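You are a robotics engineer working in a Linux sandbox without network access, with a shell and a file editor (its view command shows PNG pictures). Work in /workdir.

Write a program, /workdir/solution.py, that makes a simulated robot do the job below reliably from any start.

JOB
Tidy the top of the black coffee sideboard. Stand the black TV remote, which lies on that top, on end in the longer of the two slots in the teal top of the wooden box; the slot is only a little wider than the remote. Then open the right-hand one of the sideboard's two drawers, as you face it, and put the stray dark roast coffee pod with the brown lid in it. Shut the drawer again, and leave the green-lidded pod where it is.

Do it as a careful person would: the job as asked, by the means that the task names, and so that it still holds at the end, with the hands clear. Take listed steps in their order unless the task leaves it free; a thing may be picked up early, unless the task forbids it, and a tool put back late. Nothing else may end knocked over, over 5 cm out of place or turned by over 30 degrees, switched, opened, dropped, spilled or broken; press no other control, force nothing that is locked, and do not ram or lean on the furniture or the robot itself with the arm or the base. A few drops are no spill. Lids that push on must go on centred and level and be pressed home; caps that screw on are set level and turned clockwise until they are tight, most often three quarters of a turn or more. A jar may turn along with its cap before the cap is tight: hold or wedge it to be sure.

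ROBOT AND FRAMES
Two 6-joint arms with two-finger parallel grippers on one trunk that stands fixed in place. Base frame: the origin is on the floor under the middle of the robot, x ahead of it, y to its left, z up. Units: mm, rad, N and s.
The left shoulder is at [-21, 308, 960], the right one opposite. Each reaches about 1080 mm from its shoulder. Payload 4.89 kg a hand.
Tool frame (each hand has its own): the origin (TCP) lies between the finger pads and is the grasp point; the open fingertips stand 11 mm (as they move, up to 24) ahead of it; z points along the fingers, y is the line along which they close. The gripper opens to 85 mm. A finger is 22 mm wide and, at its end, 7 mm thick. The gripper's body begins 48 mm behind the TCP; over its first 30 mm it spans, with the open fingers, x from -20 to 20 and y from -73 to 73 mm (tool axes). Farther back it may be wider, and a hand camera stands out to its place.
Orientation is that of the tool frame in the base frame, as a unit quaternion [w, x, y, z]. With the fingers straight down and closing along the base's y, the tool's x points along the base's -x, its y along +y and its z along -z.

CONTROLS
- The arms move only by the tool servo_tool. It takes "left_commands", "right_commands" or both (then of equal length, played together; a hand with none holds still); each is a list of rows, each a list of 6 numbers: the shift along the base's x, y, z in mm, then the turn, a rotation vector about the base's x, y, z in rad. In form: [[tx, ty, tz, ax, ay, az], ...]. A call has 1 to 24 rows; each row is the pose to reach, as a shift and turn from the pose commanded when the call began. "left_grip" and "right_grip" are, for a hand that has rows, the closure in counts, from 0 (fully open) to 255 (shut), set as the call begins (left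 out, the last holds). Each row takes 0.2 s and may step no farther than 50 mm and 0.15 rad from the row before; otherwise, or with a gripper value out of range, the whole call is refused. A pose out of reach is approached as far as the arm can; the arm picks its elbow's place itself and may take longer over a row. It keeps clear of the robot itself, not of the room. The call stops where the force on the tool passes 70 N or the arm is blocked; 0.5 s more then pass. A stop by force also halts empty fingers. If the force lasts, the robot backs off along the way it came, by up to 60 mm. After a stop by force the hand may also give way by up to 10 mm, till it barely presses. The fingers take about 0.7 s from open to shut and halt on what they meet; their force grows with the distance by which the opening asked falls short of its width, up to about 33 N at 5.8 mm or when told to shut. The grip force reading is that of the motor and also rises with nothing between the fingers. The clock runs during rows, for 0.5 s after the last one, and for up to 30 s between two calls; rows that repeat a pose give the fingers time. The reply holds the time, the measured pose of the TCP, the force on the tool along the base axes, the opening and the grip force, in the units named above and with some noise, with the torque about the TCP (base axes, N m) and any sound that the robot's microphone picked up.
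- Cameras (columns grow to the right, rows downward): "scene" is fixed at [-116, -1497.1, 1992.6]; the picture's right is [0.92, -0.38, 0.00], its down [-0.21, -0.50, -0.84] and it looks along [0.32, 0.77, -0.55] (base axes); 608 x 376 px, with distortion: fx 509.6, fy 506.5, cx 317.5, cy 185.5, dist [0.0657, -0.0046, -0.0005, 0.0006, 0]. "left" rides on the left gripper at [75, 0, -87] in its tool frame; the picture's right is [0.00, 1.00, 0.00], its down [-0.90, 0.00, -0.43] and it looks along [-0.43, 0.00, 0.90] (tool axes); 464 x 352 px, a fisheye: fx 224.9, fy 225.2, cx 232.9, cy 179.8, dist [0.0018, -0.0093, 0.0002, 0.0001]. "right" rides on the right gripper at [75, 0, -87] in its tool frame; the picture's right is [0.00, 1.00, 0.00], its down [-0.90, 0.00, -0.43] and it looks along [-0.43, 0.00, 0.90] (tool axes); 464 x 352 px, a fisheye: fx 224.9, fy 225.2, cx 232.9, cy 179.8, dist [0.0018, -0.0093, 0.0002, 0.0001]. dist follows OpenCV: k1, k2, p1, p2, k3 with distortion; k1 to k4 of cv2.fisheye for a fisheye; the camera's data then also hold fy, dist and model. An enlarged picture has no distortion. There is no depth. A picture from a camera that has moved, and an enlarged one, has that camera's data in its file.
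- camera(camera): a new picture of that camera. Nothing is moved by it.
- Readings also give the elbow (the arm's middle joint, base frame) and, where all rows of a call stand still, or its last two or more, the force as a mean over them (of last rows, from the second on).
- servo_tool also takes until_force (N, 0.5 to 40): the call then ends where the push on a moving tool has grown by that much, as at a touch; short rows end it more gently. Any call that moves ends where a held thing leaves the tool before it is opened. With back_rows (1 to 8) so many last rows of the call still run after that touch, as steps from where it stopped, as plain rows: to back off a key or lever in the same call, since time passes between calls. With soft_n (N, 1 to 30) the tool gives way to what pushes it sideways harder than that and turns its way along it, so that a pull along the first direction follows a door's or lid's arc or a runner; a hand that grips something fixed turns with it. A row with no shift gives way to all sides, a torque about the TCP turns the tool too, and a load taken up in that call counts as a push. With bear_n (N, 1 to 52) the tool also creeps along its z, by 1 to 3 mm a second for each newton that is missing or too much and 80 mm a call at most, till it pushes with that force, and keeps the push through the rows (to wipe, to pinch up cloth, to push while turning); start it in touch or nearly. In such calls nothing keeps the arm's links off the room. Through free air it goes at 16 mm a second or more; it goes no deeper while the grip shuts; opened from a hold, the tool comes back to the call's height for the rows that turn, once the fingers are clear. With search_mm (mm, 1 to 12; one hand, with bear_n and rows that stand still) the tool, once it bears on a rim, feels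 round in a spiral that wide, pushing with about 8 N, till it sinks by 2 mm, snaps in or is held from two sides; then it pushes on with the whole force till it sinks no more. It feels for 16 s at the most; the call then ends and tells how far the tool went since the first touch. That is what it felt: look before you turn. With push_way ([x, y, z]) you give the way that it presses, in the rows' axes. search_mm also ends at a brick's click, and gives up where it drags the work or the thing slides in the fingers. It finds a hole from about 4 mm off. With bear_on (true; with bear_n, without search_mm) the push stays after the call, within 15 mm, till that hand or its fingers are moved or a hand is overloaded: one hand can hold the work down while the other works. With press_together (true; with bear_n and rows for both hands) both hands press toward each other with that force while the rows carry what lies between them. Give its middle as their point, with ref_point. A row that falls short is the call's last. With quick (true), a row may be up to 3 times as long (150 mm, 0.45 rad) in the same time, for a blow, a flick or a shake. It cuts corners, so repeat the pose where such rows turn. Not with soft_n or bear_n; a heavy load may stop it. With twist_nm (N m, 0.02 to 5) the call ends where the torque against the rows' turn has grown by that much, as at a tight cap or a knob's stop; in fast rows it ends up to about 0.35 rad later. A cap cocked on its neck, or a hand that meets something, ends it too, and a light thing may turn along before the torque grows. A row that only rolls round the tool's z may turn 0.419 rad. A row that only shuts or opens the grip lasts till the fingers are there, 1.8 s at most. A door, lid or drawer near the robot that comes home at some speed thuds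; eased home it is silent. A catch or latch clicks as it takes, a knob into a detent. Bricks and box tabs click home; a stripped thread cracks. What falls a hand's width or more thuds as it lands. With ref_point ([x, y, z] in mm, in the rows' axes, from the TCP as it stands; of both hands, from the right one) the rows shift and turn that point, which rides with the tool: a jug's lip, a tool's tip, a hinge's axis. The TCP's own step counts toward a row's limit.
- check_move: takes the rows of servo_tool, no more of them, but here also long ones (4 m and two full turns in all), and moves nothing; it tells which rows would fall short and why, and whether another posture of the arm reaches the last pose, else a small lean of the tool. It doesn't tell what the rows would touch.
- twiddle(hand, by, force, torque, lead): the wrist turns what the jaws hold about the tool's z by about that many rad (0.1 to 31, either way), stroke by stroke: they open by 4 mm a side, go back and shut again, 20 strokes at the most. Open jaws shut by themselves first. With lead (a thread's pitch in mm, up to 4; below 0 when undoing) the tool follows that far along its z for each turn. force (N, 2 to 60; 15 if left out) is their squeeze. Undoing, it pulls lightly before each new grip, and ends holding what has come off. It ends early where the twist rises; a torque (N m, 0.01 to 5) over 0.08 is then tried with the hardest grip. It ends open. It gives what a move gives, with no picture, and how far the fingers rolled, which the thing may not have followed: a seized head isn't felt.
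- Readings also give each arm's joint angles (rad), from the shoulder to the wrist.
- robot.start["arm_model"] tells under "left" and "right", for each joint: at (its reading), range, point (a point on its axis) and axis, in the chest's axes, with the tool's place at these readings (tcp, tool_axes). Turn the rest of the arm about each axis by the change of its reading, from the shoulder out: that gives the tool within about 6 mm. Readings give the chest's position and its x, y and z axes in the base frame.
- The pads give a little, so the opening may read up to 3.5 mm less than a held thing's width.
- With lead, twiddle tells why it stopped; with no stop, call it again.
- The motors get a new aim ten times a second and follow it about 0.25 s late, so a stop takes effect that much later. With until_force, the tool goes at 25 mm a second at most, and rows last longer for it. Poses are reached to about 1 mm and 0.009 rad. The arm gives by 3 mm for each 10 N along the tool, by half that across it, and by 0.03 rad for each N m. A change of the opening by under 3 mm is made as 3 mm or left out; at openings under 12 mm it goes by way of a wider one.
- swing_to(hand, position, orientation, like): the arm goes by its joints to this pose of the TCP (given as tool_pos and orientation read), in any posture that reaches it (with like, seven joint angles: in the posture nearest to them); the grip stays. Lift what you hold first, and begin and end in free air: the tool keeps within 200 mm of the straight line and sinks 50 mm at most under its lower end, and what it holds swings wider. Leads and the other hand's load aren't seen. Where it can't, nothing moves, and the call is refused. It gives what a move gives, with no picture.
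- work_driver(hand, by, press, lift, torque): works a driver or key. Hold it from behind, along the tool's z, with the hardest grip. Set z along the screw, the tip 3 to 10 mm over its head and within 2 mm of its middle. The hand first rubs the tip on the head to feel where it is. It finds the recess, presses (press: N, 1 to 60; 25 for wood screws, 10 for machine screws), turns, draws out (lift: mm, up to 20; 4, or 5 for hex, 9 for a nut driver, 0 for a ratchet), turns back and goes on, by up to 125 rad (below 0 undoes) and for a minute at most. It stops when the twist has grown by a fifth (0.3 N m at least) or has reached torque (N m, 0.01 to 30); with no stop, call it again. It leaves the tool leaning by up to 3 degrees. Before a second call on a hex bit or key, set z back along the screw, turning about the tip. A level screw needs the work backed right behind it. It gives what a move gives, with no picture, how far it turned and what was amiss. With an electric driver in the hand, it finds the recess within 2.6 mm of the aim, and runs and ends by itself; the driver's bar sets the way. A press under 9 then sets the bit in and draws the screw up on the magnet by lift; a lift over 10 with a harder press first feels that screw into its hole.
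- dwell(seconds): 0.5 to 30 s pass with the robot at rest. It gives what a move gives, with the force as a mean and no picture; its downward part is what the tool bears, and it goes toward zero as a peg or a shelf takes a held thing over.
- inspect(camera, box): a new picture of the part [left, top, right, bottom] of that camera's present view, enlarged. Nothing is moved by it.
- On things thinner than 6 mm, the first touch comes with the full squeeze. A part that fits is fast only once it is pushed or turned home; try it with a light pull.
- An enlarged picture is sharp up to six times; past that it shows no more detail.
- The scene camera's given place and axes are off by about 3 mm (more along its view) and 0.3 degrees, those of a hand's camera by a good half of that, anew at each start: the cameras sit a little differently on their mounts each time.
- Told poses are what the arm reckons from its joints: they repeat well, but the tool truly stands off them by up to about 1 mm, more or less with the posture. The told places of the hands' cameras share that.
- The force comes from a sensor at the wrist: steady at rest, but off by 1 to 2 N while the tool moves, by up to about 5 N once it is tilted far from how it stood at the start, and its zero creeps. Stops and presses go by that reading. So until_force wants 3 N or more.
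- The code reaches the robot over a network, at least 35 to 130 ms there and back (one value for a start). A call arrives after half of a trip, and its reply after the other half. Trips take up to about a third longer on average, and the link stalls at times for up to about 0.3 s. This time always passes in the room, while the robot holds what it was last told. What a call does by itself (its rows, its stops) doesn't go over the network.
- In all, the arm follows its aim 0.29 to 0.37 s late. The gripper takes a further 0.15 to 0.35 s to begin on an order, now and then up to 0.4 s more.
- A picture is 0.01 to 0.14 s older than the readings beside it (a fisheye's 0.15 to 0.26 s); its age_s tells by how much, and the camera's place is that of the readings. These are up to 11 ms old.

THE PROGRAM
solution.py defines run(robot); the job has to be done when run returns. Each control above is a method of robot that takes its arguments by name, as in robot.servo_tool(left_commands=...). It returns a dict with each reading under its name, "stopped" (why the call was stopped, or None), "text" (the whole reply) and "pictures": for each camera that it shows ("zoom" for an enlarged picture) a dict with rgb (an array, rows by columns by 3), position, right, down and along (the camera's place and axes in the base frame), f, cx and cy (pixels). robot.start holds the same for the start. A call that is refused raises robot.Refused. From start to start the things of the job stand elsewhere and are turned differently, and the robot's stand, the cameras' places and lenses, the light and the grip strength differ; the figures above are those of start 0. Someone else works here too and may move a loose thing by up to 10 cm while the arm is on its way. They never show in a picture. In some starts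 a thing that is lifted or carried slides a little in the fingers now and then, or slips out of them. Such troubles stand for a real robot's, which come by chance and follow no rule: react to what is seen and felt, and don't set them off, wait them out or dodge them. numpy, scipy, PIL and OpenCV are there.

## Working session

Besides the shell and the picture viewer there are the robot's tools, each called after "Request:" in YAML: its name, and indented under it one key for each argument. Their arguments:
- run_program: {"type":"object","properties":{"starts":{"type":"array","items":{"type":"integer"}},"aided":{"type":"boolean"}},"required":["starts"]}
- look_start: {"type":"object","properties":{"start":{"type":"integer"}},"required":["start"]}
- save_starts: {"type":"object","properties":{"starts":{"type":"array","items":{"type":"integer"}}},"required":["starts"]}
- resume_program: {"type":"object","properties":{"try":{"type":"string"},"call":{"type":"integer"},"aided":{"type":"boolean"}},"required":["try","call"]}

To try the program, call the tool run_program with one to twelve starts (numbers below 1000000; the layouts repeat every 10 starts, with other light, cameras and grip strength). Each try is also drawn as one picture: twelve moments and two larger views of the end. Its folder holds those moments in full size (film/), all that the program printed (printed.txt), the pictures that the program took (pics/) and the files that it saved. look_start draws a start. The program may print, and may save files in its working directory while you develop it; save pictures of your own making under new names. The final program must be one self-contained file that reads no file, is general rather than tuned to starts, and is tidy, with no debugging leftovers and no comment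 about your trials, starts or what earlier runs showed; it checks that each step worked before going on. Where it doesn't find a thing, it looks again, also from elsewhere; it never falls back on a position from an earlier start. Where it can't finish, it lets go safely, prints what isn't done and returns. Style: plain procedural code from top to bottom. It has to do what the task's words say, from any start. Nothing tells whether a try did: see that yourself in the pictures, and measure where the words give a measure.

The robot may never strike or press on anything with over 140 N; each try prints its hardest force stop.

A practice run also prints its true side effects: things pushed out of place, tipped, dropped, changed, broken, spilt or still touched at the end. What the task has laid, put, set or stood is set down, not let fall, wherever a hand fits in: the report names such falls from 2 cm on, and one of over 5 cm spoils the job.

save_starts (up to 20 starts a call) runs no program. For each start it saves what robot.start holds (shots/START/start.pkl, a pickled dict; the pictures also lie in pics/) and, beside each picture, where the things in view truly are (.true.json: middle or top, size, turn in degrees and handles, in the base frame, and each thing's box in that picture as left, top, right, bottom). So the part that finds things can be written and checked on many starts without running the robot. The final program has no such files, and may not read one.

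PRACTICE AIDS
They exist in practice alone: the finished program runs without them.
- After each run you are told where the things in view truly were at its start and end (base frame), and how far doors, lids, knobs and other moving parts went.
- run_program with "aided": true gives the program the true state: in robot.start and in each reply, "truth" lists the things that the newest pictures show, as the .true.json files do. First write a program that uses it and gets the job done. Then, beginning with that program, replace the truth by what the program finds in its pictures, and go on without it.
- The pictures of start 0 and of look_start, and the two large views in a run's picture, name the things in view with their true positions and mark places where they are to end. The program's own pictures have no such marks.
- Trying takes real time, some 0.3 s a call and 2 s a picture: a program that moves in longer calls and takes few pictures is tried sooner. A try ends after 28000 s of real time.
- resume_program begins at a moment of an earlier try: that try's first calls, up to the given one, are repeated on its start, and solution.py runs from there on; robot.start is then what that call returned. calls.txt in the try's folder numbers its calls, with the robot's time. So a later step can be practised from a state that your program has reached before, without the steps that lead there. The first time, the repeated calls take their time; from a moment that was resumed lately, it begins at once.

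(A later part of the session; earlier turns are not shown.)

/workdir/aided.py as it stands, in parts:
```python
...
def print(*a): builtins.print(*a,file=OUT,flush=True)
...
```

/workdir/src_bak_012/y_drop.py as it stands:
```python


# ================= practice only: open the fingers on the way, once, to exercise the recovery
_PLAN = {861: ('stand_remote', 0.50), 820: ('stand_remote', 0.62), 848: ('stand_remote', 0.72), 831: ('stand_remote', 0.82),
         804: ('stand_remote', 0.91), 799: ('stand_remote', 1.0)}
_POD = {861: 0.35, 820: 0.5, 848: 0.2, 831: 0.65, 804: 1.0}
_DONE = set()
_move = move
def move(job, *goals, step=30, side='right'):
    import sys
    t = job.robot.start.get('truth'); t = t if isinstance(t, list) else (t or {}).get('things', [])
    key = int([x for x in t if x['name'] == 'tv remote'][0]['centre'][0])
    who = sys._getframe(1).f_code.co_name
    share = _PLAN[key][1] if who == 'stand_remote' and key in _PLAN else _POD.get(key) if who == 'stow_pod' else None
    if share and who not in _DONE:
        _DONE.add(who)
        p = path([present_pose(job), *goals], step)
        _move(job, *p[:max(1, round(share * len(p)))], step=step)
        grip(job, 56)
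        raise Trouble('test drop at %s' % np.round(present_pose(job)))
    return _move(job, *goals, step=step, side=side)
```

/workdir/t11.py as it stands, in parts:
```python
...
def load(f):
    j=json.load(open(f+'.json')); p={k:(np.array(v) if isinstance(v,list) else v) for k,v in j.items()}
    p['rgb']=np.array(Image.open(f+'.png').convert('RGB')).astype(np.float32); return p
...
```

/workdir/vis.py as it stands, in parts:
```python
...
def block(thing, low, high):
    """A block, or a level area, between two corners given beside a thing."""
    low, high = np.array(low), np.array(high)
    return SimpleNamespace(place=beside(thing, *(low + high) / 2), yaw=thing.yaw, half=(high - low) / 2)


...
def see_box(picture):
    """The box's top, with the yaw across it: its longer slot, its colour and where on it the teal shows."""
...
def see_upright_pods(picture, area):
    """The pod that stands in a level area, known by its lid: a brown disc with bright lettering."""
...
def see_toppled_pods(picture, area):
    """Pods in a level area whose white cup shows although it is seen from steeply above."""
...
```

View /workdir/pics/check48.png

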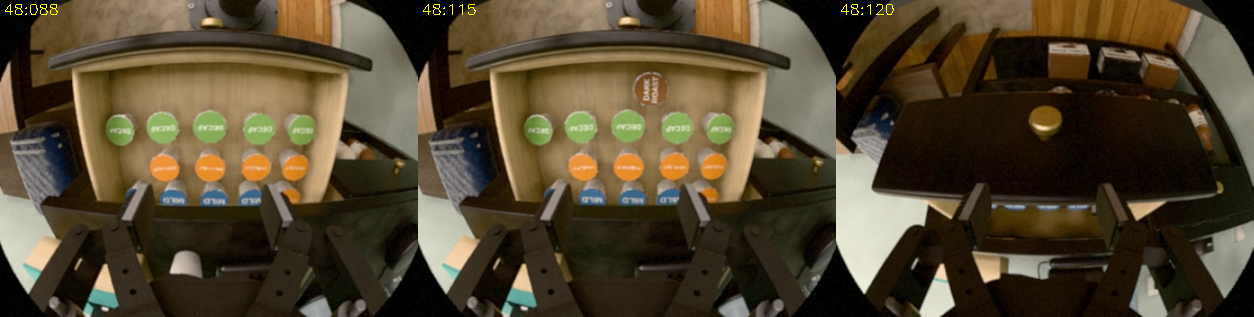

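View /workdir/pics/check4246.png

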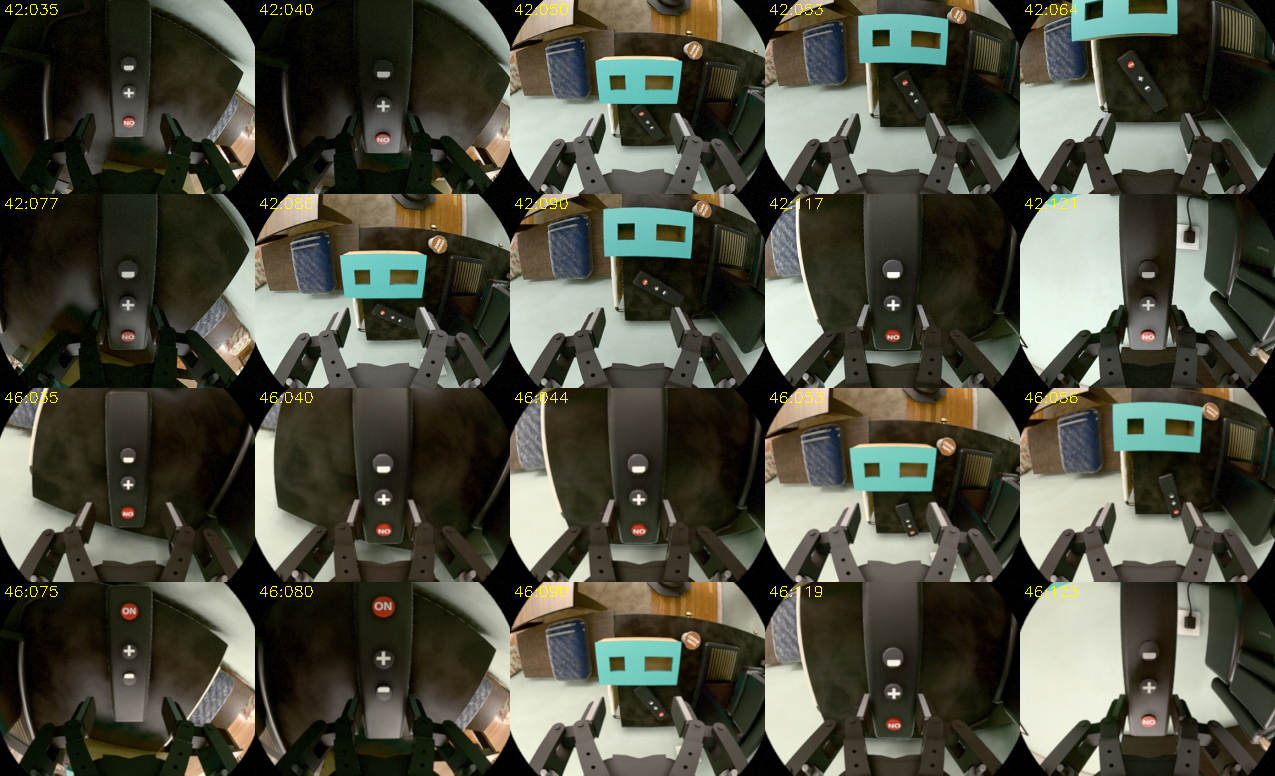

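Request:
run_program:
  starts: [7310,20481,5562,91033,664,38275,4096,712347,1558,260019]
  aided: false

```text
start 7310: the program ran to its end; ended at 166 s after 107 calls; force stops 0; side effects: none; picture: runs/023_start7310/film.png
truly, at the start (base frame, mm): tv remote middle [861.0, -319.0, 928.0], turned -23.0 degrees; coffee pod drawer middle [645.0, -120.0, 802.0], slid to 0.0 (shut 0.0, open 288.0); dark roast coffee pod middle [534.0, -159.0, 941.0], turned -82.0 degrees; brew button middle [588.0, 15.0, 1114.0], slid to -0.0 (shut 0.0, open 2.0); cup size dial middle [575.0, -72.0, 1137.0], turned to 0.0 degrees (shut 0.0, open 100.0); shape sorter middle [630.0, -310.0, 958.0], turned 90.0 degrees; brewer lid middle [683.0, -30.0, 1200.0], turned to -0.0 degrees (shut 0.0, open 80.0); volume down button middle [855.0, -333.0, 938.0], slid to -0.0 (shut 0.0, open 2.0); pod coffee brewer middle [710.0, 32.0, 1050.0], turned -90.0 degrees; volume up button middle [867.0, -305.0, 938.0], slid to -0.0 (shut 0.0, open 2.0); frother button middle [570.0, 310.0, 941.0], slid to -0.0 (shut 0.0, open 2.0); brewer water tank middle [765.0, 115.0, 1042.0], turned -90.0 degrees; remote power button middle [883.0, -268.0, 938.0], slid to -0.0 (shut 0.0, open 2.0); milk frother base middle [630.0, 310.0, 943.0], turned -90.0 degrees
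truly, at the end (base frame, mm): tv remote middle [631.0, -262.0, 1012.0], turned 90.0 degrees; coffee pod drawer middle [645.0, -120.0, 802.0], slid to -0.0 (shut 0.0, open 288.0); dark roast coffee pod middle [574.0, -87.0, 792.0], turned -92.0 degrees; volume down button middle [622.0, -262.0, 1027.0], slid to -0.0 (shut 0.0, open 2.0); cup size dial middle [575.0, -72.0, 1137.0], turned to 0.0 degrees (shut 0.0, open 100.0); brew button middle [588.0, 15.0, 1114.0], slid to -0.0 (shut 0.0, open 2.0); volume up button middle [622.0, -262.0, 997.0], slid to -0.0 (shut 0.0, open 2.0); shape sorter middle [630.0, -310.0, 958.0], turned 90.0 degrees; frother button middle [570.0, 310.0, 941.0], slid to -0.0 (shut 0.0, open 2.0); brewer lid middle [683.0, -30.0, 1200.0], turned to -0.0 degrees (shut 0.0, open 80.0); milk frother base middle [630.0, 310.0, 943.0], turned -90.0 degrees; brewer water tank middle [765.0, 115.0, 1042.0], turned -90.0 degrees; decaf coffee pod middle [570.0, 470.0, 941.0], turned -90.0 degrees; pod coffee brewer middle [710.0, 32.0, 1050.0], turned -90.0 degrees
truly, parts that move: coffee pod drawer slides from 0 (shut) to 288 (open) mm: 0 at the start, 0 to 200.2 on the way, -0 at the end; brew button slides from 0 (shut) to 2 (open) mm: -0 at the start, -0 to -0 on the way, -0 at the end; cup size dial turns from 0 (shut) to 100 (open) degrees: 0 at the start, 0 to 0 on the way, 0 at the end; brewer lid turns from 0 (shut) to 80 (open) degrees: -0 at the start, -0 to -0 on the way, -0 at the end; volume down button slides from 0 (shut) to 2 (open) mm: -0 at the start, -0 to -0 on the way, -0 at the end; volume up button slides from 0 (shut) to 2 (open) mm: -0 at the start, -0 to -0 on the way, -0 at the end; frother button slides from 0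 (shut) to 2 (open) mm: -0 at the start, -0 to -0 on the way, -0 at the end; remote power button slides from 0 (shut) to 2 (open) mm: -0 at the start, -0 to -0 on the way, -0 at the end

start 20481: the program ran to its end; ended at 162 s after 106 calls; force stops 0; side effects: none; picture: runs/023_start20481/film.png
truly, at the start (base frame, mm): tv remote middle [820.0, -315.0, 928.0], turned -132.0 degrees; coffee pod drawer middle [645.0, -120.0, 802.0], slid to 0.0 (shut 0.0, open 288.0); dark roast coffee pod middle [550.0, -157.0, 941.0], turned 59.0 degrees; brew button middle [588.0, 15.0, 1114.0], slid to -0.0 (shut 0.0, open 2.0); cup size dial middle [575.0, -72.0, 1137.0], turned to 0.0 degrees (shut 0.0, open 100.0); brewer lid middle [683.0, -30.0, 1200.0], turned to -0.0 degrees (shut 0.0, open 80.0); shape sorter middle [630.0, -310.0, 958.0], turned 90.0 degrees; pod coffee brewer middle [710.0, 32.0, 1050.0], turned -90.0 degrees; brewer water tank middle [765.0, 115.0, 1042.0], turned -90.0 degrees; frother button middle [570.0, 310.0, 941.0], slid to -0.0 (shut 0.0, open 2.0)
truly, at the end (base frame, mm): tv remote middle [629.0, -262.0, 1012.0], turned -90.0 degrees; coffee pod drawer middle [645.0, -120.0, 802.0], slid to -0.0 (shut 0.0, open 288.0); dark roast coffee pod middle [577.0, -86.0, 792.0], turned 118.0 degrees; remote power button middle [620.0, -262.0, 1067.0], slid to -0.0 (shut 0.0, open 2.0); volume up button middle [620.0, -262.0, 1027.0], slid to -0.0 (shut 0.0, open 2.0); cup size dial middle [575.0, -72.0, 1137.0], turned to 0.0 degrees (shut 0.0, open 100.0); brew button middle [588.0, 15.0, 1114.0], slid to -0.0 (shut 0.0, open 2.0); volume down button middle [620.0, -262.0, 997.0], slid to -0.0 (shut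 0.0, open 2.0); shape sorter middle [630.0, -310.0, 958.0], turned 90.0 degrees; frother button middle [570.0, 310.0, 941.0], slid to -0.0 (shut 0.0, open 2.0); brewer lid middle [683.0, -30.0, 1200.0], turned to -0.0 degrees (shut 0.0, open 80.0); milk frother base middle [630.0, 310.0, 943.0], turned -90.0 degrees; brewer water tank middle [765.0, 115.0, 1042.0], turned -90.0 degrees; decaf coffee pod middle [570.0, 470.0, 941.0], turned -90.0 degrees; pod coffee brewer middle [710.0, 32.0, 1050.0], turned -90.0 degrees
truly, parts that move: coffee pod drawer slides from 0 (shut) to 288 (open) mm: 0 at the start, 0 to 196.1 on the way, -0 at the end; brew button slides from 0 (shut) to 2 (open) mm: -0 at the start, -0 to -0 on the way, -0 at the end; cup size dial turns from 0 (shut) to 100 (open) degrees: 0 at the start, 0 to 0 on the way, 0 at the end; brewer lid turns from 0 (shut) to 80 (open) degrees: -0 at the start, -0 to -0 on the way, -0 at the end; frother button slides from 0 (shut) to 2 (open) mm: -0 at the start, -0 to -0 on the way, -0 at the end; volume down button slides from 0 (shut) to 2 (open) mm: -0 at the start, -0 to -0 on the way, -0 at the end; volume up button slides from 0 (shut) to 2 (open) mm: -0 at the start, -0 to -0 on the way, -0 at the end; remote power button slides from 0 (shut) to 2 (open) mm: -0 at the start, -0 to -0 on the way, -0 at the end

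start 5562: the program ran to its end; ended at 170 s after 111 calls; force stops 0; side effects: none; picture: runs/023_start5562/film.png
truly, at the start (base frame, mm): tv remote middle [848.0, -202.0, 928.0], turned 109.0 degrees; coffee pod drawer middle [645.0, -120.0, 802.0], slid to 0.0 (shut 0.0, open 288.0); dark roast coffee pod middle [547.0, -162.0, 941.0], turned 154.0 degrees; brew button middle [588.0, 15.0, 1114.0], slid to -0.0 (shut 0.0, open 2.0); cup size dial middle [575.0, -72.0, 1137.0], turned to 0.0 degrees (shut 0.0, open 100.0); brewer lid middle [683.0, -30.0, 1200.0], turned to -0.0 degrees (shut 0.0, open 80.0); shape sorter middle [630.0, -310.0, 958.0], turned 90.0 degrees; pod coffee brewer middle [710.0, 32.0, 1050.0], turned -90.0 degrees; frother button middle [570.0, 310.0, 941.0], slid to -0.0 (shut 0.0, open 2.0); brewer water tank middle [765.0, 115.0, 1042.0], turned -90.0 degrees; milk frother base middle [630.0, 310.0, 943.0], turned -90.0 degrees
truly, at the end (base frame, mm): tv remote middle [627.0, -261.0, 1012.0], turned -90.0 degrees; coffee pod drawer middle [645.0, -120.0, 802.0], slid to -0.0 (shut 0.0, open 288.0); dark roast coffee pod middle [574.0, -81.0, 792.0], turned -144.0 degrees; remote power button middle [618.0, -261.0, 1067.0], slid to -0.0 (shut 0.0, open 2.0); volume up button middle [618.0, -261.0, 1027.0], slid to -0.0 (shut 0.0, open 2.0); cup size dial middle [575.0, -72.0, 1137.0], turned to 0.0 degrees (shut 0.0, open 100.0); volume down button middle [618.0, -261.0, 997.0], slid to -0.0 (shut 0.0, open 2.0); brew button middle [588.0, 15.0, 1114.0], slid to -0.0 (shut 0.0, open 2.0); shape sorter middle [630.0, -310.0, 958.0], turned 90.0 degrees; frother button middle [570.0, 310.0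, 941.0], slid to -0.0 (shut 0.0, open 2.0); brewer lid middle [683.0, -30.0, 1200.0], turned to -0.0 degrees (shut 0.0, open 80.0); milk frother base middle [630.0, 310.0, 943.0], turned -90.0 degrees; brewer water tank middle [765.0, 115.0, 1042.0], turned -90.0 degrees; decaf coffee pod middle [570.0, 470.0, 941.0], turned -90.0 degrees; pod coffee brewer middle [710.0, 32.0, 1050.0], turned -90.0 degrees
truly, parts that move: coffee pod drawer slides from 0 (shut) to 288 (open) mm: 0 at the start, 0 to 198.3 on the way, -0 at the end; brew button slides from 0 (shut) to 2 (open) mm: -0 at the start, -0 to -0 on the way, -0 at the end; cup size dial turns from 0 (shut) to 100 (open) degrees: 0 at the start, 0 to 0 on the way, 0 at the end; brewer lid turns from 0 (shut) to 80 (open) degrees: -0 at the start, -0 to -0 on the way, -0 at the end; frother button slides from 0 (shut) to 2 (open) mm: -0 at the start, -0 to -0 on the way, -0 at the end; remote power button slides from 0 (shut) to 2 (open) mm: -0 at the start, -0 to -0 on the way, -0 at the end; volume up button slides from 0 (shut) to 2 (open) mm: -0 at the start, -0 to -0 on the way, -0 at the end; volume down button slides from 0 (shut) to 2 (open) mm: -0 at the start, -0 to -0 on the way, -0 at the end

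start 91033: the program ran to its end; ended at 170 s after 106 calls; force stops 0; side effects: none; picture: runs/023_start91033/film.png
truly, at the start (base frame, mm): tv remote middle [831.0, -317.0, 928.0], turned -176.0 degrees; coffee pod drawer middle [645.0, -120.0, 802.0], slid to 0.0 (shut 0.0, open 288.0); dark roast coffee pod middle [550.0, -200.0, 941.0], turned -90.0 degrees; brew button middle [588.0, 15.0, 1114.0], slid to -0.0 (shut 0.0, open 2.0); brewer lid middle [683.0, -30.0, 1200.0], turned to -0.0 degrees (shut 0.0, open 80.0); pod coffee brewer middle [710.0, 32.0, 1050.0], turned -90.0 degrees; shape sorter middle [630.0, -310.0, 958.0], turned 90.0 degrees; brewer water tank middle [765.0, 115.0, 1042.0], turned -90.0 degrees; frother button middle [570.0, 310.0, 941.0], slid to -0.0 (shut 0.0, open 2.0); milk frother base middle [630.0, 310.0, 943.0], turned -90.0 degrees; remote power button middle [835.0, -372.0, 938.0], slid to -0.0 (shut 0.0, open 2.0); volume up button middle [832.0, -332.0, 938.0], slid to -0.0 (shut 0.0, open 2.0); volume down button middle [830.0, -302.0, 938.0], slid to -0.0 (shut 0.0, open 2.0)
truly, at the end (base frame, mm): tv remote middle [630.0, -262.0, 1012.0], turned -89.0 degrees; coffee pod drawer middle [645.0, -120.0, 802.0], slid to 0.0 (shut 0.0, open 288.0); dark roast coffee pod middle [574.0, -87.0, 792.0], turned -31.0 degrees; remote power button middle [621.0, -262.0, 1067.0], slid to -0.0 (shut 0.0, open 2.0); volume up button middle [621.0, -262.0, 1027.0], slid to -0.0 (shut 0.0, open 2.0); cup size dial middle [575.0, -72.0, 1137.0], turned to 0.0 degrees (shut 0.0, open 100.0); brew button middle [588.0, 15.0, 1114.0], slid to -0.0 (shut 0.0, open 2.0); volume down button middle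 [621.0, -262.0, 997.0], slid to -0.0 (shut 0.0, open 2.0); shape sorter middle [630.0, -310.0, 958.0], turned 90.0 degrees; frother button middle [570.0, 310.0, 941.0], slid to -0.0 (shut 0.0, open 2.0); brewer lid middle [683.0, -30.0, 1200.0], turned to -0.0 degrees (shut 0.0, open 80.0); milk frother base middle [630.0, 310.0, 943.0], turned -90.0 degrees; brewer water tank middle [765.0, 115.0, 1042.0], turned -90.0 degrees; decaf coffee pod middle [570.0, 470.0, 941.0], turned -90.0 degrees; pod coffee brewer middle [710.0, 32.0, 1050.0], turned -90.0 degrees
truly, parts that move: coffee pod drawer slides from 0 (shut) to 288 (open) mm: 0 at the start, 0 to 201 on the way, 0 at the end; brew button slides from 0 (shut) to 2 (open) mm: -0 at the start, -0 to -0 on the way, -0 at the end; brewer lid turns from 0 (shut) to 80 (open) degrees: -0 at the start, -0 to -0 on the way, -0 at the end; frother button slides from 0 (shut) to 2 (open) mm: -0 at the start, -0 to -0 on the way, -0 at the end; remote power button slides from 0 (shut) to 2 (open) mm: -0 at the start, -0 to -0 on the way, -0 at the end; volume up button slides from 0 (shut) to 2 (open) mm: -0 at the start, -0 to -0 on the way, -0 at the end; volume down button slides from 0 (shut) to 2 (open) mm: -0 at the start, -0 to -0 on the way, -0 at the end; cup size dial turns from 0 (shut) to 100 (open) degrees: 0 at the start, 0 to 0 on the way, 0 at the end

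start 664: the program ran to its end; ended at 175 s after 108 calls; force stops 0; side effects: none; picture: runs/023_start664/film.png
truly, at the start (base frame, mm): tv remote middle [804.0, -231.0, 928.0], turned 133.0 degrees; coffee pod drawer middle [645.0, -120.0, 802.0], slid to 0.0 (shut 0.0, open 288.0); dark roast coffee pod middle [565.0, -161.0, 941.0], turned 59.0 degrees; brew button middle [588.0, 15.0, 1114.0], slid to -0.0 (shut 0.0, open 2.0); cup size dial middle [575.0, -72.0, 1137.0], turned to 0.0 degrees (shut 0.0, open 100.0); brewer lid middle [683.0, -30.0, 1200.0], turned to -0.0 degrees (shut 0.0, open 80.0); pod coffee brewer middle [710.0, 32.0, 1050.0], turned -90.0 degrees; brewer water tank middle [765.0, 115.0, 1042.0], turned -90.0 degrees; shape sorter middle [630.0, -310.0, 958.0], turned 90.0 degrees; frother button middle [570.0, 310.0, 941.0], slid to -0.0 (shut 0.0, open 2.0); milk frother base middle [630.0, 310.0, 943.0], turned -90.0 degrees; remote power button middle [764.0, -268.0, 938.0], slid to -0.0 (shut 0.0, open 2.0)
truly, at the end (base frame, mm): tv remote middle [630.0, -262.0, 1012.0], turned -90.0 degrees; coffee pod drawer middle [645.0, -120.0, 802.0], slid to -0.0 (shut 0.0, open 288.0); dark roast coffee pod middle [573.0, -89.0, 792.0], turned 134.0 degrees; remote power button middle [621.0, -262.0, 1067.0], slid to -0.0 (shut 0.0, open 2.0); volume up button middle [621.0, -262.0, 1027.0], slid to -0.0 (shut 0.0, open 2.0); cup size dial middle [575.0, -72.0, 1137.0], turned to 0.0 degrees (shut 0.0, open 100.0); brew button middle [588.0, 15.0, 1114.0], slid to -0.0 (shut 0.0, open 2.0); volume down button middle [621.0, -262.0, 997.0], slid to -0.0 (shut 0.0, open 2.0); shape sorter middle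 [630.0, -310.0, 958.0], turned 90.0 degrees; frother button middle [570.0, 310.0, 941.0], slid to -0.0 (shut 0.0, open 2.0); brewer lid middle [683.0, -30.0, 1200.0], turned to -0.0 degrees (shut 0.0, open 80.0); milk frother base middle [630.0, 310.0, 943.0], turned -90.0 degrees; brewer water tank middle [765.0, 115.0, 1042.0], turned -90.0 degrees; decaf coffee pod middle [570.0, 470.0, 941.0], turned -90.0 degrees; pod coffee brewer middle [710.0, 32.0, 1050.0], turned -90.0 degrees
truly, parts that move: coffee pod drawer slides from 0 (shut) to 288 (open) mm: 0 at the start, 0 to 200.5 on the way, -0 at the end; brew button slides from 0 (shut) to 2 (open) mm: -0 at the start, -0 to -0 on the way, -0 at the end; cup size dial turns from 0 (shut) to 100 (open) degrees: 0 at the start, 0 to 0 on the way, 0 at the end; brewer lid turns from 0 (shut) to 80 (open) degrees: -0 at the start, -0 to -0 on the way, -0 at the end; frother button slides from 0 (shut) to 2 (open) mm: -0 at the start, -0 to -0 on the way, -0 at the end; remote power button slides from 0 (shut) to 2 (open) mm: -0 at the start, -0 to -0 on the way, -0 at the end; volume up button slides from 0 (shut) to 2 (open) mm: -0 at the start, -0 to -0 on the way, -0 at the end; volume down button slides from 0 (shut) to 2 (open) mm: -0 at the start, -0 to -0 on the way, -0 at the end

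start 38275: the program ran to its end; ended at 171 s after 108 calls; force stops 0; side effects: none; picture: runs/023_start38275/film.png
truly, at the start (base frame, mm): tv remote middle [799.0, -231.0, 928.0], turned 54.0 degrees; coffee pod drawer middle [645.0, -120.0, 802.0], slid to 0.0 (shut 0.0, open 288.0); dark roast coffee pod middle [550.0, -200.0, 941.0], turned -90.0 degrees; brew button middle [588.0, 15.0, 1114.0], slid to -0.0 (shut 0.0, open 2.0); cup size dial middle [575.0, -72.0, 1137.0], turned to 0.0 degrees (shut 0.0, open 100.0); brewer lid middle [683.0, -30.0, 1200.0], turned to -0.0 degrees (shut 0.0, open 80.0); pod coffee brewer middle [710.0, 32.0, 1050.0], turned -90.0 degrees; shape sorter middle [630.0, -310.0, 958.0], turned 90.0 degrees; brewer water tank middle [765.0, 115.0, 1042.0], turned -90.0 degrees; frother button middle [570.0, 310.0, 941.0], slid to -0.0 (shut 0.0, open 2.0); milk frother base middle [630.0, 310.0, 943.0], turned -90.0 degrees; remote power button middle [754.0, -199.0, 938.0], slid to -0.0 (shut 0.0, open 2.0)
truly, at the end (base frame, mm): tv remote middle [631.0, -260.0, 1012.0], turned -91.0 degrees; coffee pod drawer middle [645.0, -120.0, 802.0], slid to -0.0 (shut 0.0, open 288.0); dark roast coffee pod middle [572.0, -89.0, 792.0], turned -32.0 degrees; remote power button middle [621.0, -260.0, 1067.0], slid to -0.0 (shut 0.0, open 2.0); volume up button middle [621.0, -260.0, 1027.0], slid to -0.0 (shut 0.0, open 2.0); cup size dial middle [575.0, -72.0, 1137.0], turned to 0.0 degrees (shut 0.0, open 100.0); brew button middle [588.0, 15.0, 1114.0], slid to -0.0 (shut 0.0, open 2.0); volume down button middle [621.0, -260.0, 997.0], slid to -0.0 (shut 0.0, open 2.0); shape sorter middle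 [630.0, -310.0, 958.0], turned 90.0 degrees; frother button middle [570.0, 310.0, 941.0], slid to -0.0 (shut 0.0, open 2.0); brewer lid middle [683.0, -30.0, 1200.0], turned to -0.0 degrees (shut 0.0, open 80.0); milk frother base middle [630.0, 310.0, 943.0], turned -90.0 degrees; brewer water tank middle [765.0, 115.0, 1042.0], turned -90.0 degrees; decaf coffee pod middle [570.0, 470.0, 941.0], turned -90.0 degrees; pod coffee brewer middle [710.0, 32.0, 1050.0], turned -90.0 degrees
truly, parts that move: coffee pod drawer slides from 0 (shut) to 288 (open) mm: 0 at the start, 0 to 199.1 on the way, -0 at the end; brew button slides from 0 (shut) to 2 (open) mm: -0 at the start, -0 to -0 on the way, -0 at the end; cup size dial turns from 0 (shut) to 100 (open) degrees: 0 at the start, 0 to 0 on the way, 0 at the end; brewer lid turns from 0 (shut) to 80 (open) degrees: -0 at the start, -0 to -0 on the way, -0 at the end; frother button slides from 0 (shut) to 2 (open) mm: -0 at the start, -0 to -0 on the way, -0 at the end; remote power button slides from 0 (shut) to 2 (open) mm: -0 at the start, -0 to -0 on the way, -0 at the end; volume up button slides from 0 (shut) to 2 (open) mm: -0 at the start, -0 to -0 on the way, -0 at the end; volume down button slides from 0 (shut) to 2 (open) mm: -0 at the start, -0 to -0 on the way, -0 at the end

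start 4096: the program ran to its end; ended at 174 s after 106 calls; force stops 0; side effects: none; picture: runs/023_start4096/film.png
truly, at the start (base frame, mm): tv remote middle [823.0, -243.0, 928.0], turned -70.0 degrees; coffee pod drawer middle [645.0, -120.0, 802.0], slid to 0.0 (shut 0.0, open 288.0); dark roast coffee pod middle [572.0, -165.0, 941.0], turned -117.0 degrees; cup size dial middle [575.0, -72.0, 1137.0], turned to 0.0 degrees (shut 0.0, open 100.0); brew button middle [588.0, 15.0, 1114.0], slid to -0.0 (shut 0.0, open 2.0); shape sorter middle [630.0, -310.0, 958.0], turned 90.0 degrees; brewer lid middle [683.0, -30.0, 1200.0], turned to -0.0 degrees (shut 0.0, open 80.0); pod coffee brewer middle [710.0, 32.0, 1050.0], turned -90.0 degrees; brewer water tank middle [765.0, 115.0, 1042.0], turned -90.0 degrees
truly, at the end (base frame, mm): tv remote middle [628.0, -262.0, 1012.0], turned -90.0 degrees; coffee pod drawer middle [645.0, -120.0, 802.0], slid to 0.0 (shut 0.0, open 288.0); dark roast coffee pod middle [571.0, -87.0, 792.0], turned -32.0 degrees; remote power button middle [618.0, -262.0, 1067.0], slid to -0.0 (shut 0.0, open 2.0); volume up button middle [618.0, -262.0, 1027.0], slid to -0.0 (shut 0.0, open 2.0); cup size dial middle [575.0, -72.0, 1137.0], turned to 0.0 degrees (shut 0.0, open 100.0); volume down button middle [618.0, -262.0, 997.0], slid to -0.0 (shut 0.0, open 2.0); brew button middle [588.0, 15.0, 1114.0], slid to -0.0 (shut 0.0, open 2.0); shape sorter middle [630.0, -310.0, 958.0], turned 90.0 degrees; frother button middle [570.0, 310.0, 941.0], slid to -0.0 (shut 0.0, open 2.0); brewer lid middle [683.0, -30.0, 1200.0], turned to -0.0 degrees (shut 0.0, open 80.0); milk frother base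 middle [630.0, 310.0, 943.0], turned -90.0 degrees; brewer water tank middle [765.0, 115.0, 1042.0], turned -90.0 degrees; decaf coffee pod middle [570.0, 470.0, 941.0], turned -90.0 degrees; pod coffee brewer middle [710.0, 32.0, 1050.0], turned -90.0 degrees
truly, parts that move: coffee pod drawer slides from 0 (shut) to 288 (open) mm: 0 at the start, 0 to 203.2 on the way, 0 at the end; cup size dial turns from 0 (shut) to 100 (open) degrees: 0 at the start, 0 to 0 on the way, 0 at the end; brew button slides from 0 (shut) to 2 (open) mm: -0 at the start, -0 to -0 on the way, -0 at the end; brewer lid turns from 0 (shut) to 80 (open) degrees: -0 at the start, -0 to -0 on the way, -0 at the end; frother button slides from 0 (shut) to 2 (open) mm: -0 at the start, -0 to -0 on the way, -0 at the end; volume down button slides from 0 (shut) to 2 (open) mm: -0 at the start, -0 to -0 on the way, -0 at the end; volume up button slides from 0 (shut) to 2 (open) mm: -0 at the start, -0 to -0 on the way, -0 at the end; remote power button slides from 0 (shut) to 2 (open) mm: -0 at the start, -0 to -0 on the way, -0 at the end

start 712347: the program ran to its end; ended at 167 s after 107 calls; force stops 0; side effects: none; picture: runs/023_start712347/film.png
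truly, at the start (base frame, mm): tv remote middle [808.0, -303.0, 928.0], turned 27.0 degrees; coffee pod drawer middle [645.0, -120.0, 802.0], slid to 0.0 (shut 0.0, open 288.0); dark roast coffee pod middle [526.0, -173.0, 941.0], turned -89.0 degrees; brew button middle [588.0, 15.0, 1114.0], slid to -0.0 (shut 0.0, open 2.0); cup size dial middle [575.0, -72.0, 1137.0], turned to 0.0 degrees (shut 0.0, open 100.0); brewer lid middle [683.0, -30.0, 1200.0], turned to -0.0 degrees (shut 0.0, open 80.0); shape sorter middle [630.0, -310.0, 958.0], turned 90.0 degrees; pod coffee brewer middle [710.0, 32.0, 1050.0], turned -90.0 degrees; brewer water tank middle [765.0, 115.0, 1042.0], turned -90.0 degrees; volume down button middle [815.0, -316.0, 938.0], slid to -0.0 (shut 0.0, open 2.0); volume up button middle [801.0, -290.0, 938.0], slid to -0.0 (shut 0.0, open 2.0); remote power button middle [783.0, -254.0, 938.0], slid to -0.0 (shut 0.0, open 2.0); frother button middle [570.0, 310.0, 941.0], slid to -0.0 (shut 0.0, open 2.0); milk frother base middle [630.0, 310.0, 943.0], turned -90.0 degrees
truly, at the end (base frame, mm): tv remote middle [628.0, -259.0, 1012.0], turned -90.0 degrees; coffee pod drawer middle [645.0, -120.0, 802.0], slid to -0.0 (shut 0.0, open 288.0); dark roast coffee pod middle [575.0, -87.0, 792.0], turned -100.0 degrees; remote power button middle [619.0, -259.0, 1067.0], slid to -0.0 (shut 0.0, open 2.0); volume up button middle [619.0, -259.0, 1027.0], slid to -0.0 (shut 0.0, open 2.0); cup size dial middle [575.0, -72.0, 1137.0], turned to 0.0 degrees (shut 0.0, open 100.0); brew button middle [588.0, 15.0, 1114.0], slid to -0.0 (shut 0.0, open 2.0); volume down button middle [619.0, -259.0, 997.0], slid to -0.0 (shut 0.0, open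 2.0); shape sorter middle [630.0, -310.0, 958.0], turned 90.0 degrees; frother button middle [570.0, 310.0, 941.0], slid to -0.0 (shut 0.0, open 2.0); brewer lid middle [683.0, -30.0, 1200.0], turned to -0.0 degrees (shut 0.0, open 80.0); milk frother base middle [630.0, 310.0, 943.0], turned -90.0 degrees; brewer water tank middle [765.0, 115.0, 1042.0], turned -90.0 degrees; decaf coffee pod middle [570.0, 470.0, 941.0], turned -90.0 degrees; pod coffee brewer middle [710.0, 32.0, 1050.0], turned -90.0 degrees
truly, parts that move: coffee pod drawer slides from 0 (shut) to 288 (open) mm: 0 at the start, 0 to 201.4 on the way, -0 at the end; brew button slides from 0 (shut) to 2 (open) mm: -0 at the start, -0 to -0 on the way, -0 at the end; cup size dial turns from 0 (shut) to 100 (open) degrees: 0 at the start, 0 to 0 on the way, 0 at the end; brewer lid turns from 0 (shut) to 80 (open) degrees: -0 at the start, -0 to -0 on the way, -0 at the end; volume down button slides from 0 (shut) to 2 (open) mm: -0 at the start, -0 to -0 on the way, -0 at the end; volume up button slides from 0 (shut) to 2 (open) mm: -0 at the start, -0 to -0 on the way, -0 at the end; remote power button slides from 0 (shut) to 2 (open) mm: -0 at the start, -0 to -0 on the way, -0 at the end; frother button slides from 0 (shut) to 2 (open) mm: -0 at the start, -0 to -0 on the way, -0 at the end

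start 1558: the program ran to its end; ended at 525 s after 388 calls; force stops 0; side effects: pod tipped; picture: runs/023_start1558/film.png
truly, at the start (base frame, mm): tv remote middle [845.0, -256.0, 928.0], turned 60.0 degrees; coffee pod drawer middle [645.0, -120.0, 802.0], slid to 0.0 (shut 0.0, open 288.0); dark roast coffee pod middle [579.0, -150.0, 941.0], turned 95.0 degrees; brew button middle [588.0, 15.0, 1114.0], slid to -0.0 (shut 0.0, open 2.0); cup size dial middle [575.0, -72.0, 1137.0], turned to 0.0 degrees (shut 0.0, open 100.0); brewer lid middle [683.0, -30.0, 1200.0], turned to -0.0 degrees (shut 0.0, open 80.0); shape sorter middle [630.0, -310.0, 958.0], turned 90.0 degrees; pod coffee brewer middle [710.0, 32.0, 1050.0], turned -90.0 degrees; frother button middle [570.0, 310.0, 941.0], slid to -0.0 (shut 0.0, open 2.0); brewer water tank middle [765.0, 115.0, 1042.0], turned -90.0 degrees; milk frother base middle [630.0, 310.0, 943.0], turned -90.0 degrees
truly, at the end (base frame, mm): tv remote middle [629.0, -263.0, 1012.0], turned -89.0 degrees; coffee pod drawer middle [645.0, -120.0, 802.0], slid to -0.0 (shut 0.0, open 288.0); dark roast coffee pod middle [526.0, -143.0, 939.0], turned 111.0 degrees; remote power button middle [619.0, -263.0, 1067.0], slid to -0.0 (shut 0.0, open 2.0); volume up button middle [619.0, -263.0, 1027.0], slid to -0.0 (shut 0.0, open 2.0); cup size dial middle [575.0, -72.0, 1137.0], turned to 0.0 degrees (shut 0.0, open 100.0); brew button middle [588.0, 15.0, 1114.0], slid to -0.0 (shut 0.0, open 2.0); volume down button middle [619.0, -263.0, 997.0], slid to -0.0 (shut 0.0, open 2.0); shape sorter middle [630.0, -310.0, 958.0], turned 90.0 degrees; frother button middle [570.0, 310.0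, 941.0], slid to -0.0 (shut 0.0, open 2.0); brewer lid middle [683.0, -30.0, 1200.0], turned to -0.0 degrees (shut 0.0, open 80.0); milk frother base middle [630.0, 310.0, 943.0], turned -90.0 degrees; brewer water tank middle [765.0, 115.0, 1042.0], turned -90.0 degrees; decaf coffee pod middle [570.0, 470.0, 941.0], turned -90.0 degrees; pod coffee brewer middle [710.0, 32.0, 1050.0], turned -90.0 degrees
truly, parts that move: coffee pod drawer slides from 0 (shut) to 288 (open) mm: 0 at the start, 0 to 200.9 on the way, -0 at the end; brew button slides from 0 (shut) to 2 (open) mm: -0 at the start, -0 to -0 on the way, -0 at the end; cup size dial turns from 0 (shut) to 100 (open) degrees: 0 at the start, 0 to 0 on the way, 0 at the end; brewer lid turns from 0 (shut) to 80 (open) degrees: -0 at the start, -0 to -0 on the way, -0 at the end; frother button slides from 0 (shut) to 2 (open) mm: -0 at the start, -0 to -0 on the way, -0 at the end; remote power button slides from 0 (shut) to 2 (open) mm: -0 at the start, -0 to -0 on the way, -0 at the end; volume up button slides from 0 (shut) to 2 (open) mm: -0 at the start, -0 to -0 on the way, -0 at the end; volume down button slides from 0 (shut) to 2 (open) mm: -0 at the start, -0 to -0 on the way, -0 at the end
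Stopped: the thing is no longer where it was seen. Not done: put the pod in the drawer

start 260019: the program ran to its end; ended at 167 s after 107 calls; force stops 0; side effects: none; picture: runs/023_start260019/film.png
truly, at the start (base frame, mm): tv remote middle [824.0, -239.0, 928.0], turned -12.0 degrees; coffee pod drawer middle [645.0, -120.0, 802.0], slid to 0.0 (shut 0.0, open 288.0); dark roast coffee pod middle [535.0, -159.0, 941.0], turned 43.0 degrees; cup size dial middle [575.0, -72.0, 1137.0], turned to 0.0 degrees (shut 0.0, open 100.0); brew button middle [588.0, 15.0, 1114.0], slid to -0.0 (shut 0.0, open 2.0); brewer lid middle [683.0, -30.0, 1200.0], turned to -0.0 degrees (shut 0.0, open 80.0); shape sorter middle [630.0, -310.0, 958.0], turned 90.0 degrees; pod coffee brewer middle [710.0, 32.0, 1050.0], turned -90.0 degrees; brewer water tank middle [765.0, 115.0, 1042.0], turned -90.0 degrees; frother button middle [570.0, 310.0, 941.0], slid to -0.0 (shut 0.0, open 2.0); volume down button middle [821.0, -254.0, 938.0], slid to -0.0 (shut 0.0, open 2.0)
truly, at the end (base frame, mm): tv remote middle [629.0, -262.0, 1012.0], turned -89.0 degrees; coffee pod drawer middle [645.0, -120.0, 802.0], slid to -0.0 (shut 0.0, open 288.0); dark roast coffee pod middle [576.0, -87.0, 792.0], turned 113.0 degrees; remote power button middle [619.0, -262.0, 1067.0], slid to -0.0 (shut 0.0, open 2.0); volume up button middle [619.0, -262.0, 1027.0], slid to -0.0 (shut 0.0, open 2.0); cup size dial middle [575.0, -72.0, 1137.0], turned to 0.0 degrees (shut 0.0, open 100.0); volume down button middle [619.0, -262.0, 997.0], slid to -0.0 (shut 0.0, open 2.0); brew button middle [588.0, 15.0, 1114.0], slid to -0.0 (shut 0.0, open 2.0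); shape sorter middle [630.0, -310.0, 958.0], turned 90.0 degrees; frother button middle [570.0, 310.0, 941.0], slid to -0.0 (shut 0.0, open 2.0); brewer lid middle [683.0, -30.0, 1200.0], turned to -0.0 degrees (shut 0.0, open 80.0); milk frother base middle [630.0, 310.0, 943.0], turned -90.0 degrees; brewer water tank middle [765.0, 115.0, 1042.0], turned -90.0 degrees; decaf coffee pod middle [570.0, 470.0, 941.0], turned -90.0 degrees; pod coffee brewer middle [710.0, 32.0, 1050.0], turned -90.0 degrees
truly, parts that move: coffee pod drawer slides from 0 (shut) to 288 (open) mm: 0 at the start, 0 to 200 on the way, -0 at the end; cup size dial turns from 0 (shut) to 100 (open) degrees: 0 at the start, 0 to 0 on the way, 0 at the end; brew button slides from 0 (shut) to 2 (open) mm: -0 at the start, -0 to -0 on the way, -0 at the end; brewer lid turns from 0 (shut) to 80 (open) degrees: -0 at the start, -0 to -0 on the way, -0 at the end; frother button slides from 0 (shut) to 2 (open) mm: -0 at the start, -0 to -0 on the way, -0 at the end; volume down button slides from 0 (shut) to 2 (open) mm: -0 at the start, -0 to -0 on the way, -0 at the end; volume up button slides from 0 (shut) to 2 (open) mm: -0 at the start, -0 to -0 on the way, -0 at the end; remote power button slides from 0 (shut) to 2 (open) mm: -0 at the start, -0 to -0 on the way, -0 at the end
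```

```bash
cd /workdir; cp solution.py good_023.py; rm -rf src_bak_023; cp -r src src_bak_023; awk '{printf "%s:%s@%d ", $1, substr($4,1,1), $2}' runs/023_start1558/calls.txt | tr ' ' '\n' | sed -n 66,150p | tr '\n' ' '; echo; python3 - <<'E'
import cv2, glob, json, numpy as np
fs=sorted(glob.glob('runs/023_start1558/pics/*_right.png'))
print(len(fs))
ims=[]
for f in fs[19:34]:
    j=json.load(open(f.replace('.png','.json')))
    print(f[-13:-10], np.round(j['position']).tolist(), np.round(j['along'],2).tolist())
    im=cv2.resize(cv2.imread(f),None,fx=.55,fy=.55,interpolation=cv2.INTER_AREA)
    cv2.putText(im,f[-13:-10],(3,14),0,0.5,(0,255,255),1); ims.append(im)
cv2.imwrite('pics/check1558.png',np.vstack([np.hstack(ims[i:i+5]) for i in range(0,15,5)]))
E
```

```text
66:d@85 67:c@85 68:s@90 69:d@91 70:c@91 71:s@92 72:s@96 73:s@99 74:s@101 75:s@102 76:s@104 77:s@107 78:d@108 79:c@109 80:s@110 81:d@111 82:c@111 83:s@113 84:d@114 85:c@114 86:s@115 87:s@120 88:d@121 89:c@121 90:s@126 91:s@127 92:s@132 93:s@134 94:s@136 95:s@137 96:d@138 97:c@138 98:s@140 99:d@141 100:c@141 101:s@143 102:d@144 103:c@144 104:s@145 105:s@148 106:d@149 107:c@149 108:s@151 109:d@152 110:c@152 111:s@154 112:s@156 113:s@158 114:d@159 115:s@161 116:s@163 117:s@166 118:d@167 119:c@167 120:s@169 121:d@170 122:c@170 123:s@172 124:d@173 125:c@173 126:s@174 127:d@175 128:c@175 129:s@177 130:d@178 131:c@178 132:s@179 133:s@185 134:d@186 135:c@186 136:s@187 137:d@188 138:c@188 139:s@190 140:s@191 141:d@193 142:s@194 143:s@195 144:s@197 145:s@203 146:d@204 147:c@204 148:s@205 149:d@206 150:c@206 
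95
081 [750.0, -262.0, 1048.0] [0.44, 0.01, -0.9]
085 [527.0, -264.0, 1072.0] [0.9, 0.01, 0.44]
097 [539.0, -314.0, 1273.0] [0.43, 0.0, -0.9]
100 [644.0, -334.0, 1272.0] [0.43, 0.01, -0.9]
103 [603.0, -204.0, 1274.0] [0.43, 0.0, -0.9]
108 [341.0, -122.0, 939.0] [0.87, 0.01, -0.49]
118 [140.0, -125.0, 939.0] [0.87, 0.02, -0.5]
122 [348.0, -122.0, 1091.0] [0.43, -0.0, -0.9]
125 [437.0, -192.0, 1210.0] [0.43, 0.0, -0.9]
130 [562.0, -250.0, 1110.0] [0.12, 0.7, -0.7]
133 [562.0, -249.0, 1050.0] [0.12, 0.7, -0.7]
144 [347.0, -123.0, 1091.0] [0.43, 0.0, -0.9]
147 [349.0, -212.0, 1110.0] [0.43, 0.0, -0.9]
150 [346.0, -43.0, 1111.0] [0.43, 0.0, -0.9]
153 [348.0, -123.0, 1090.0] [0.43, 0.01, -0.9]
```

View /workdir/pics/check1558.png

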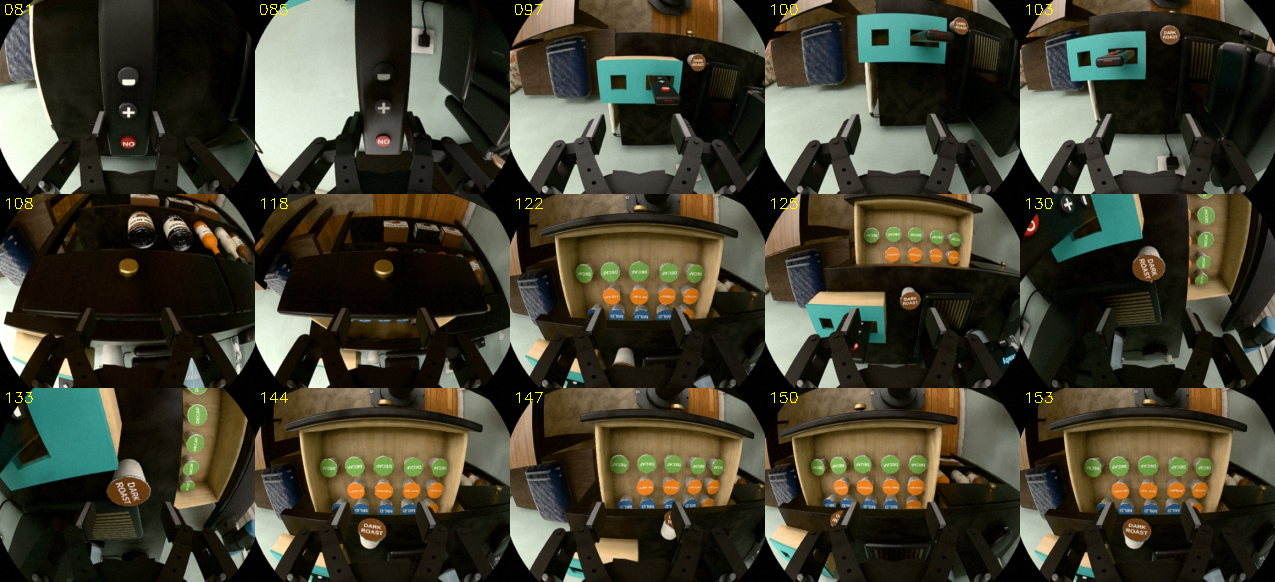

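```bash
cd /workdir && python3 - <<'E'
import cv2, glob, json, numpy as np, vis
from types import SimpleNamespace as S
fs=sorted(glob.glob('runs/023_start1558/pics/*_right.png'))
front=S(place=np.array([488,-121,813.7]),yaw=0.)
area=vis.block(front,(5,-270,105),(444,330,105))
ims=[]
def load(f):
    j=json.load(open(f.replace('.png','.json')))
    p={k:(np.array(v) if isinstance(v,list) else v) for k,v in j.items()}
    p['rgb']=cv2.imread(f)[...,::-1].astype(np.float32); return p
g=vis.see_box(load(fs[2])); gains=vis.TEAL_TINT*g.colour[1]/g.colour
for f in fs[34:48]:
    p=load(f); p['rgb']=np.clip(p['rgb']*gains,0,255).astype(np.float32)
    print(f[-13:-10], np.round(p['position']).tolist(), np.round(p['along'],2).tolist(), 'up',[np.round(x.place).tolist() for x in vis.see_upright_pods(p,area)], 'top',[np.round(x.place).tolist() for x in vis.see_toppled_pods(p,area)])
for f in fs[34:37]+fs[41:44]:
    im=cv2.resize(cv2.imread(f),None,fx=.8,fy=.8,interpolation=cv2.INTER_AREA)
    cv2.putText(im,f[-13:-10],(3,14),0,0.5,(0,255,255),1); ims.append(im)
cv2.imwrite('pics/check1558b.png',np.vstack([np.hstack(ims[i:i+3]) for i in range(0,6,3)]))
E
cat dev.py; cat src/y_drop.py
```

```text
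157 [438.0, -192.0, 1212.0] [0.43, 0.0, -0.9] up [] top [[522.0, -147.0, 919.0]]
161 [507.0, -110.0, 1150.0] [0.04, -0.09, -1.0] up [] top [[520.0, -145.0, 919.0]]
165 [507.0, -107.0, 1090.0] [0.03, -0.09, -1.0] up [] top [[521.0, -145.0, 919.0]]
175 [347.0, -123.0, 1091.0] [0.43, 0.01, -0.9] up [] top []
178 [349.0, -212.0, 1112.0] [0.43, -0.0, -0.9] up [] top []
182 [346.0, -43.0, 1110.0] [0.44, 0.0, -0.9] up [] top []
185 [347.0, -123.0, 1091.0] [0.43, 0.0, -0.9] up [] top []
188 [439.0, -191.0, 1211.0] [0.43, 0.0, -0.9] up [] top [[526.0, -145.0, 919.0]]
193 [512.0, -107.0, 1149.0] [0.03, -0.09, -1.0] up [] top [[523.0, -142.0, 919.0]]
196 [508.0, -104.0, 1090.0] [0.03, -0.09, -1.0] up [] top [[524.0, -142.0, 919.0]]
236 [347.0, -123.0, 1090.0] [0.43, 0.01, -0.9] up [] top []
239 [348.0, -212.0, 1111.0] [0.43, 0.01, -0.9] up [] top []
242 [347.0, -44.0, 1110.0] [0.43, 0.01, -0.9] up [] top []
245 [348.0, -122.0, 1092.0] [0.42, 0.0, -0.91] up [] top []
import pickle,glob,numpy as np,cv2
from PIL import Image
np.set_printoptions(precision=1,suppress=True,linewidth=200)
def logs(pat):
    for f in sorted(glob.glob(f'runs/{pat}/log.pkl')):
        yield f.split('/')[1],pickle.load(open(f,'rb'))
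def things(l):
    t=l['truth']
    return t if isinstance(t,list) else (t or {}).get('things',[])
def thing(l,n):
    for t in things(l):
        if t['name']==n: return t
def sheet(ims,n,out='pics/a.png',g=1):
    h=max(i.shape[0] for i in ims); w=max(i.shape[1] for i in ims)
    im=np.zeros((h*((len(ims)+n-1)//n),w*n,3),np.uint8)
    for k,i in enumerate(ims): im[k//n*h:k//n*h+i.shape[0],k%n*w:k%n*w+i.shape[1]]=i if i.ndim==3 else i[...,None]
    Image.fromarray((255*(im/255)**g).astype(np.uint8)).save(out)


# ================= practice only: open the fingers on the way to the slot, to exercise the recovery
import random
_move = move
_LEFT = [4]
def move(job, *goals, step=30, side='right'):
    who = sys._getframe(1).f_code.co_name
    if who == 'bring_remote' and _LEFT[0]:
        _LEFT[0] -= 1
        share = _RNG.uniform(0.55, 1.0)
        p = path([present_pose(job), *goals], step)
        _move(job, *p[:round(share * len(p))], step=step)
        grip(job, 56)
        raise Trouble('test drop at %.2f' % share)
    return _move(job, *goals, step=step, side=side)
def _run(robot):
    global _RNG
    _RNG = random.Random(int(robot.start['pictures']['right']['rgb'].sum()))
    job = SimpleNamespace(robot=robot, reading=robot.start, asked=85, gains=1.0, room={}, out=0, pod_taken=False, remote_taken=False)
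    attempt(job, survey, 2)
    pickle.dump(job.box, open('box.pkl', 'wb'))
    print(attempt(job, stand_remote, 9))
```

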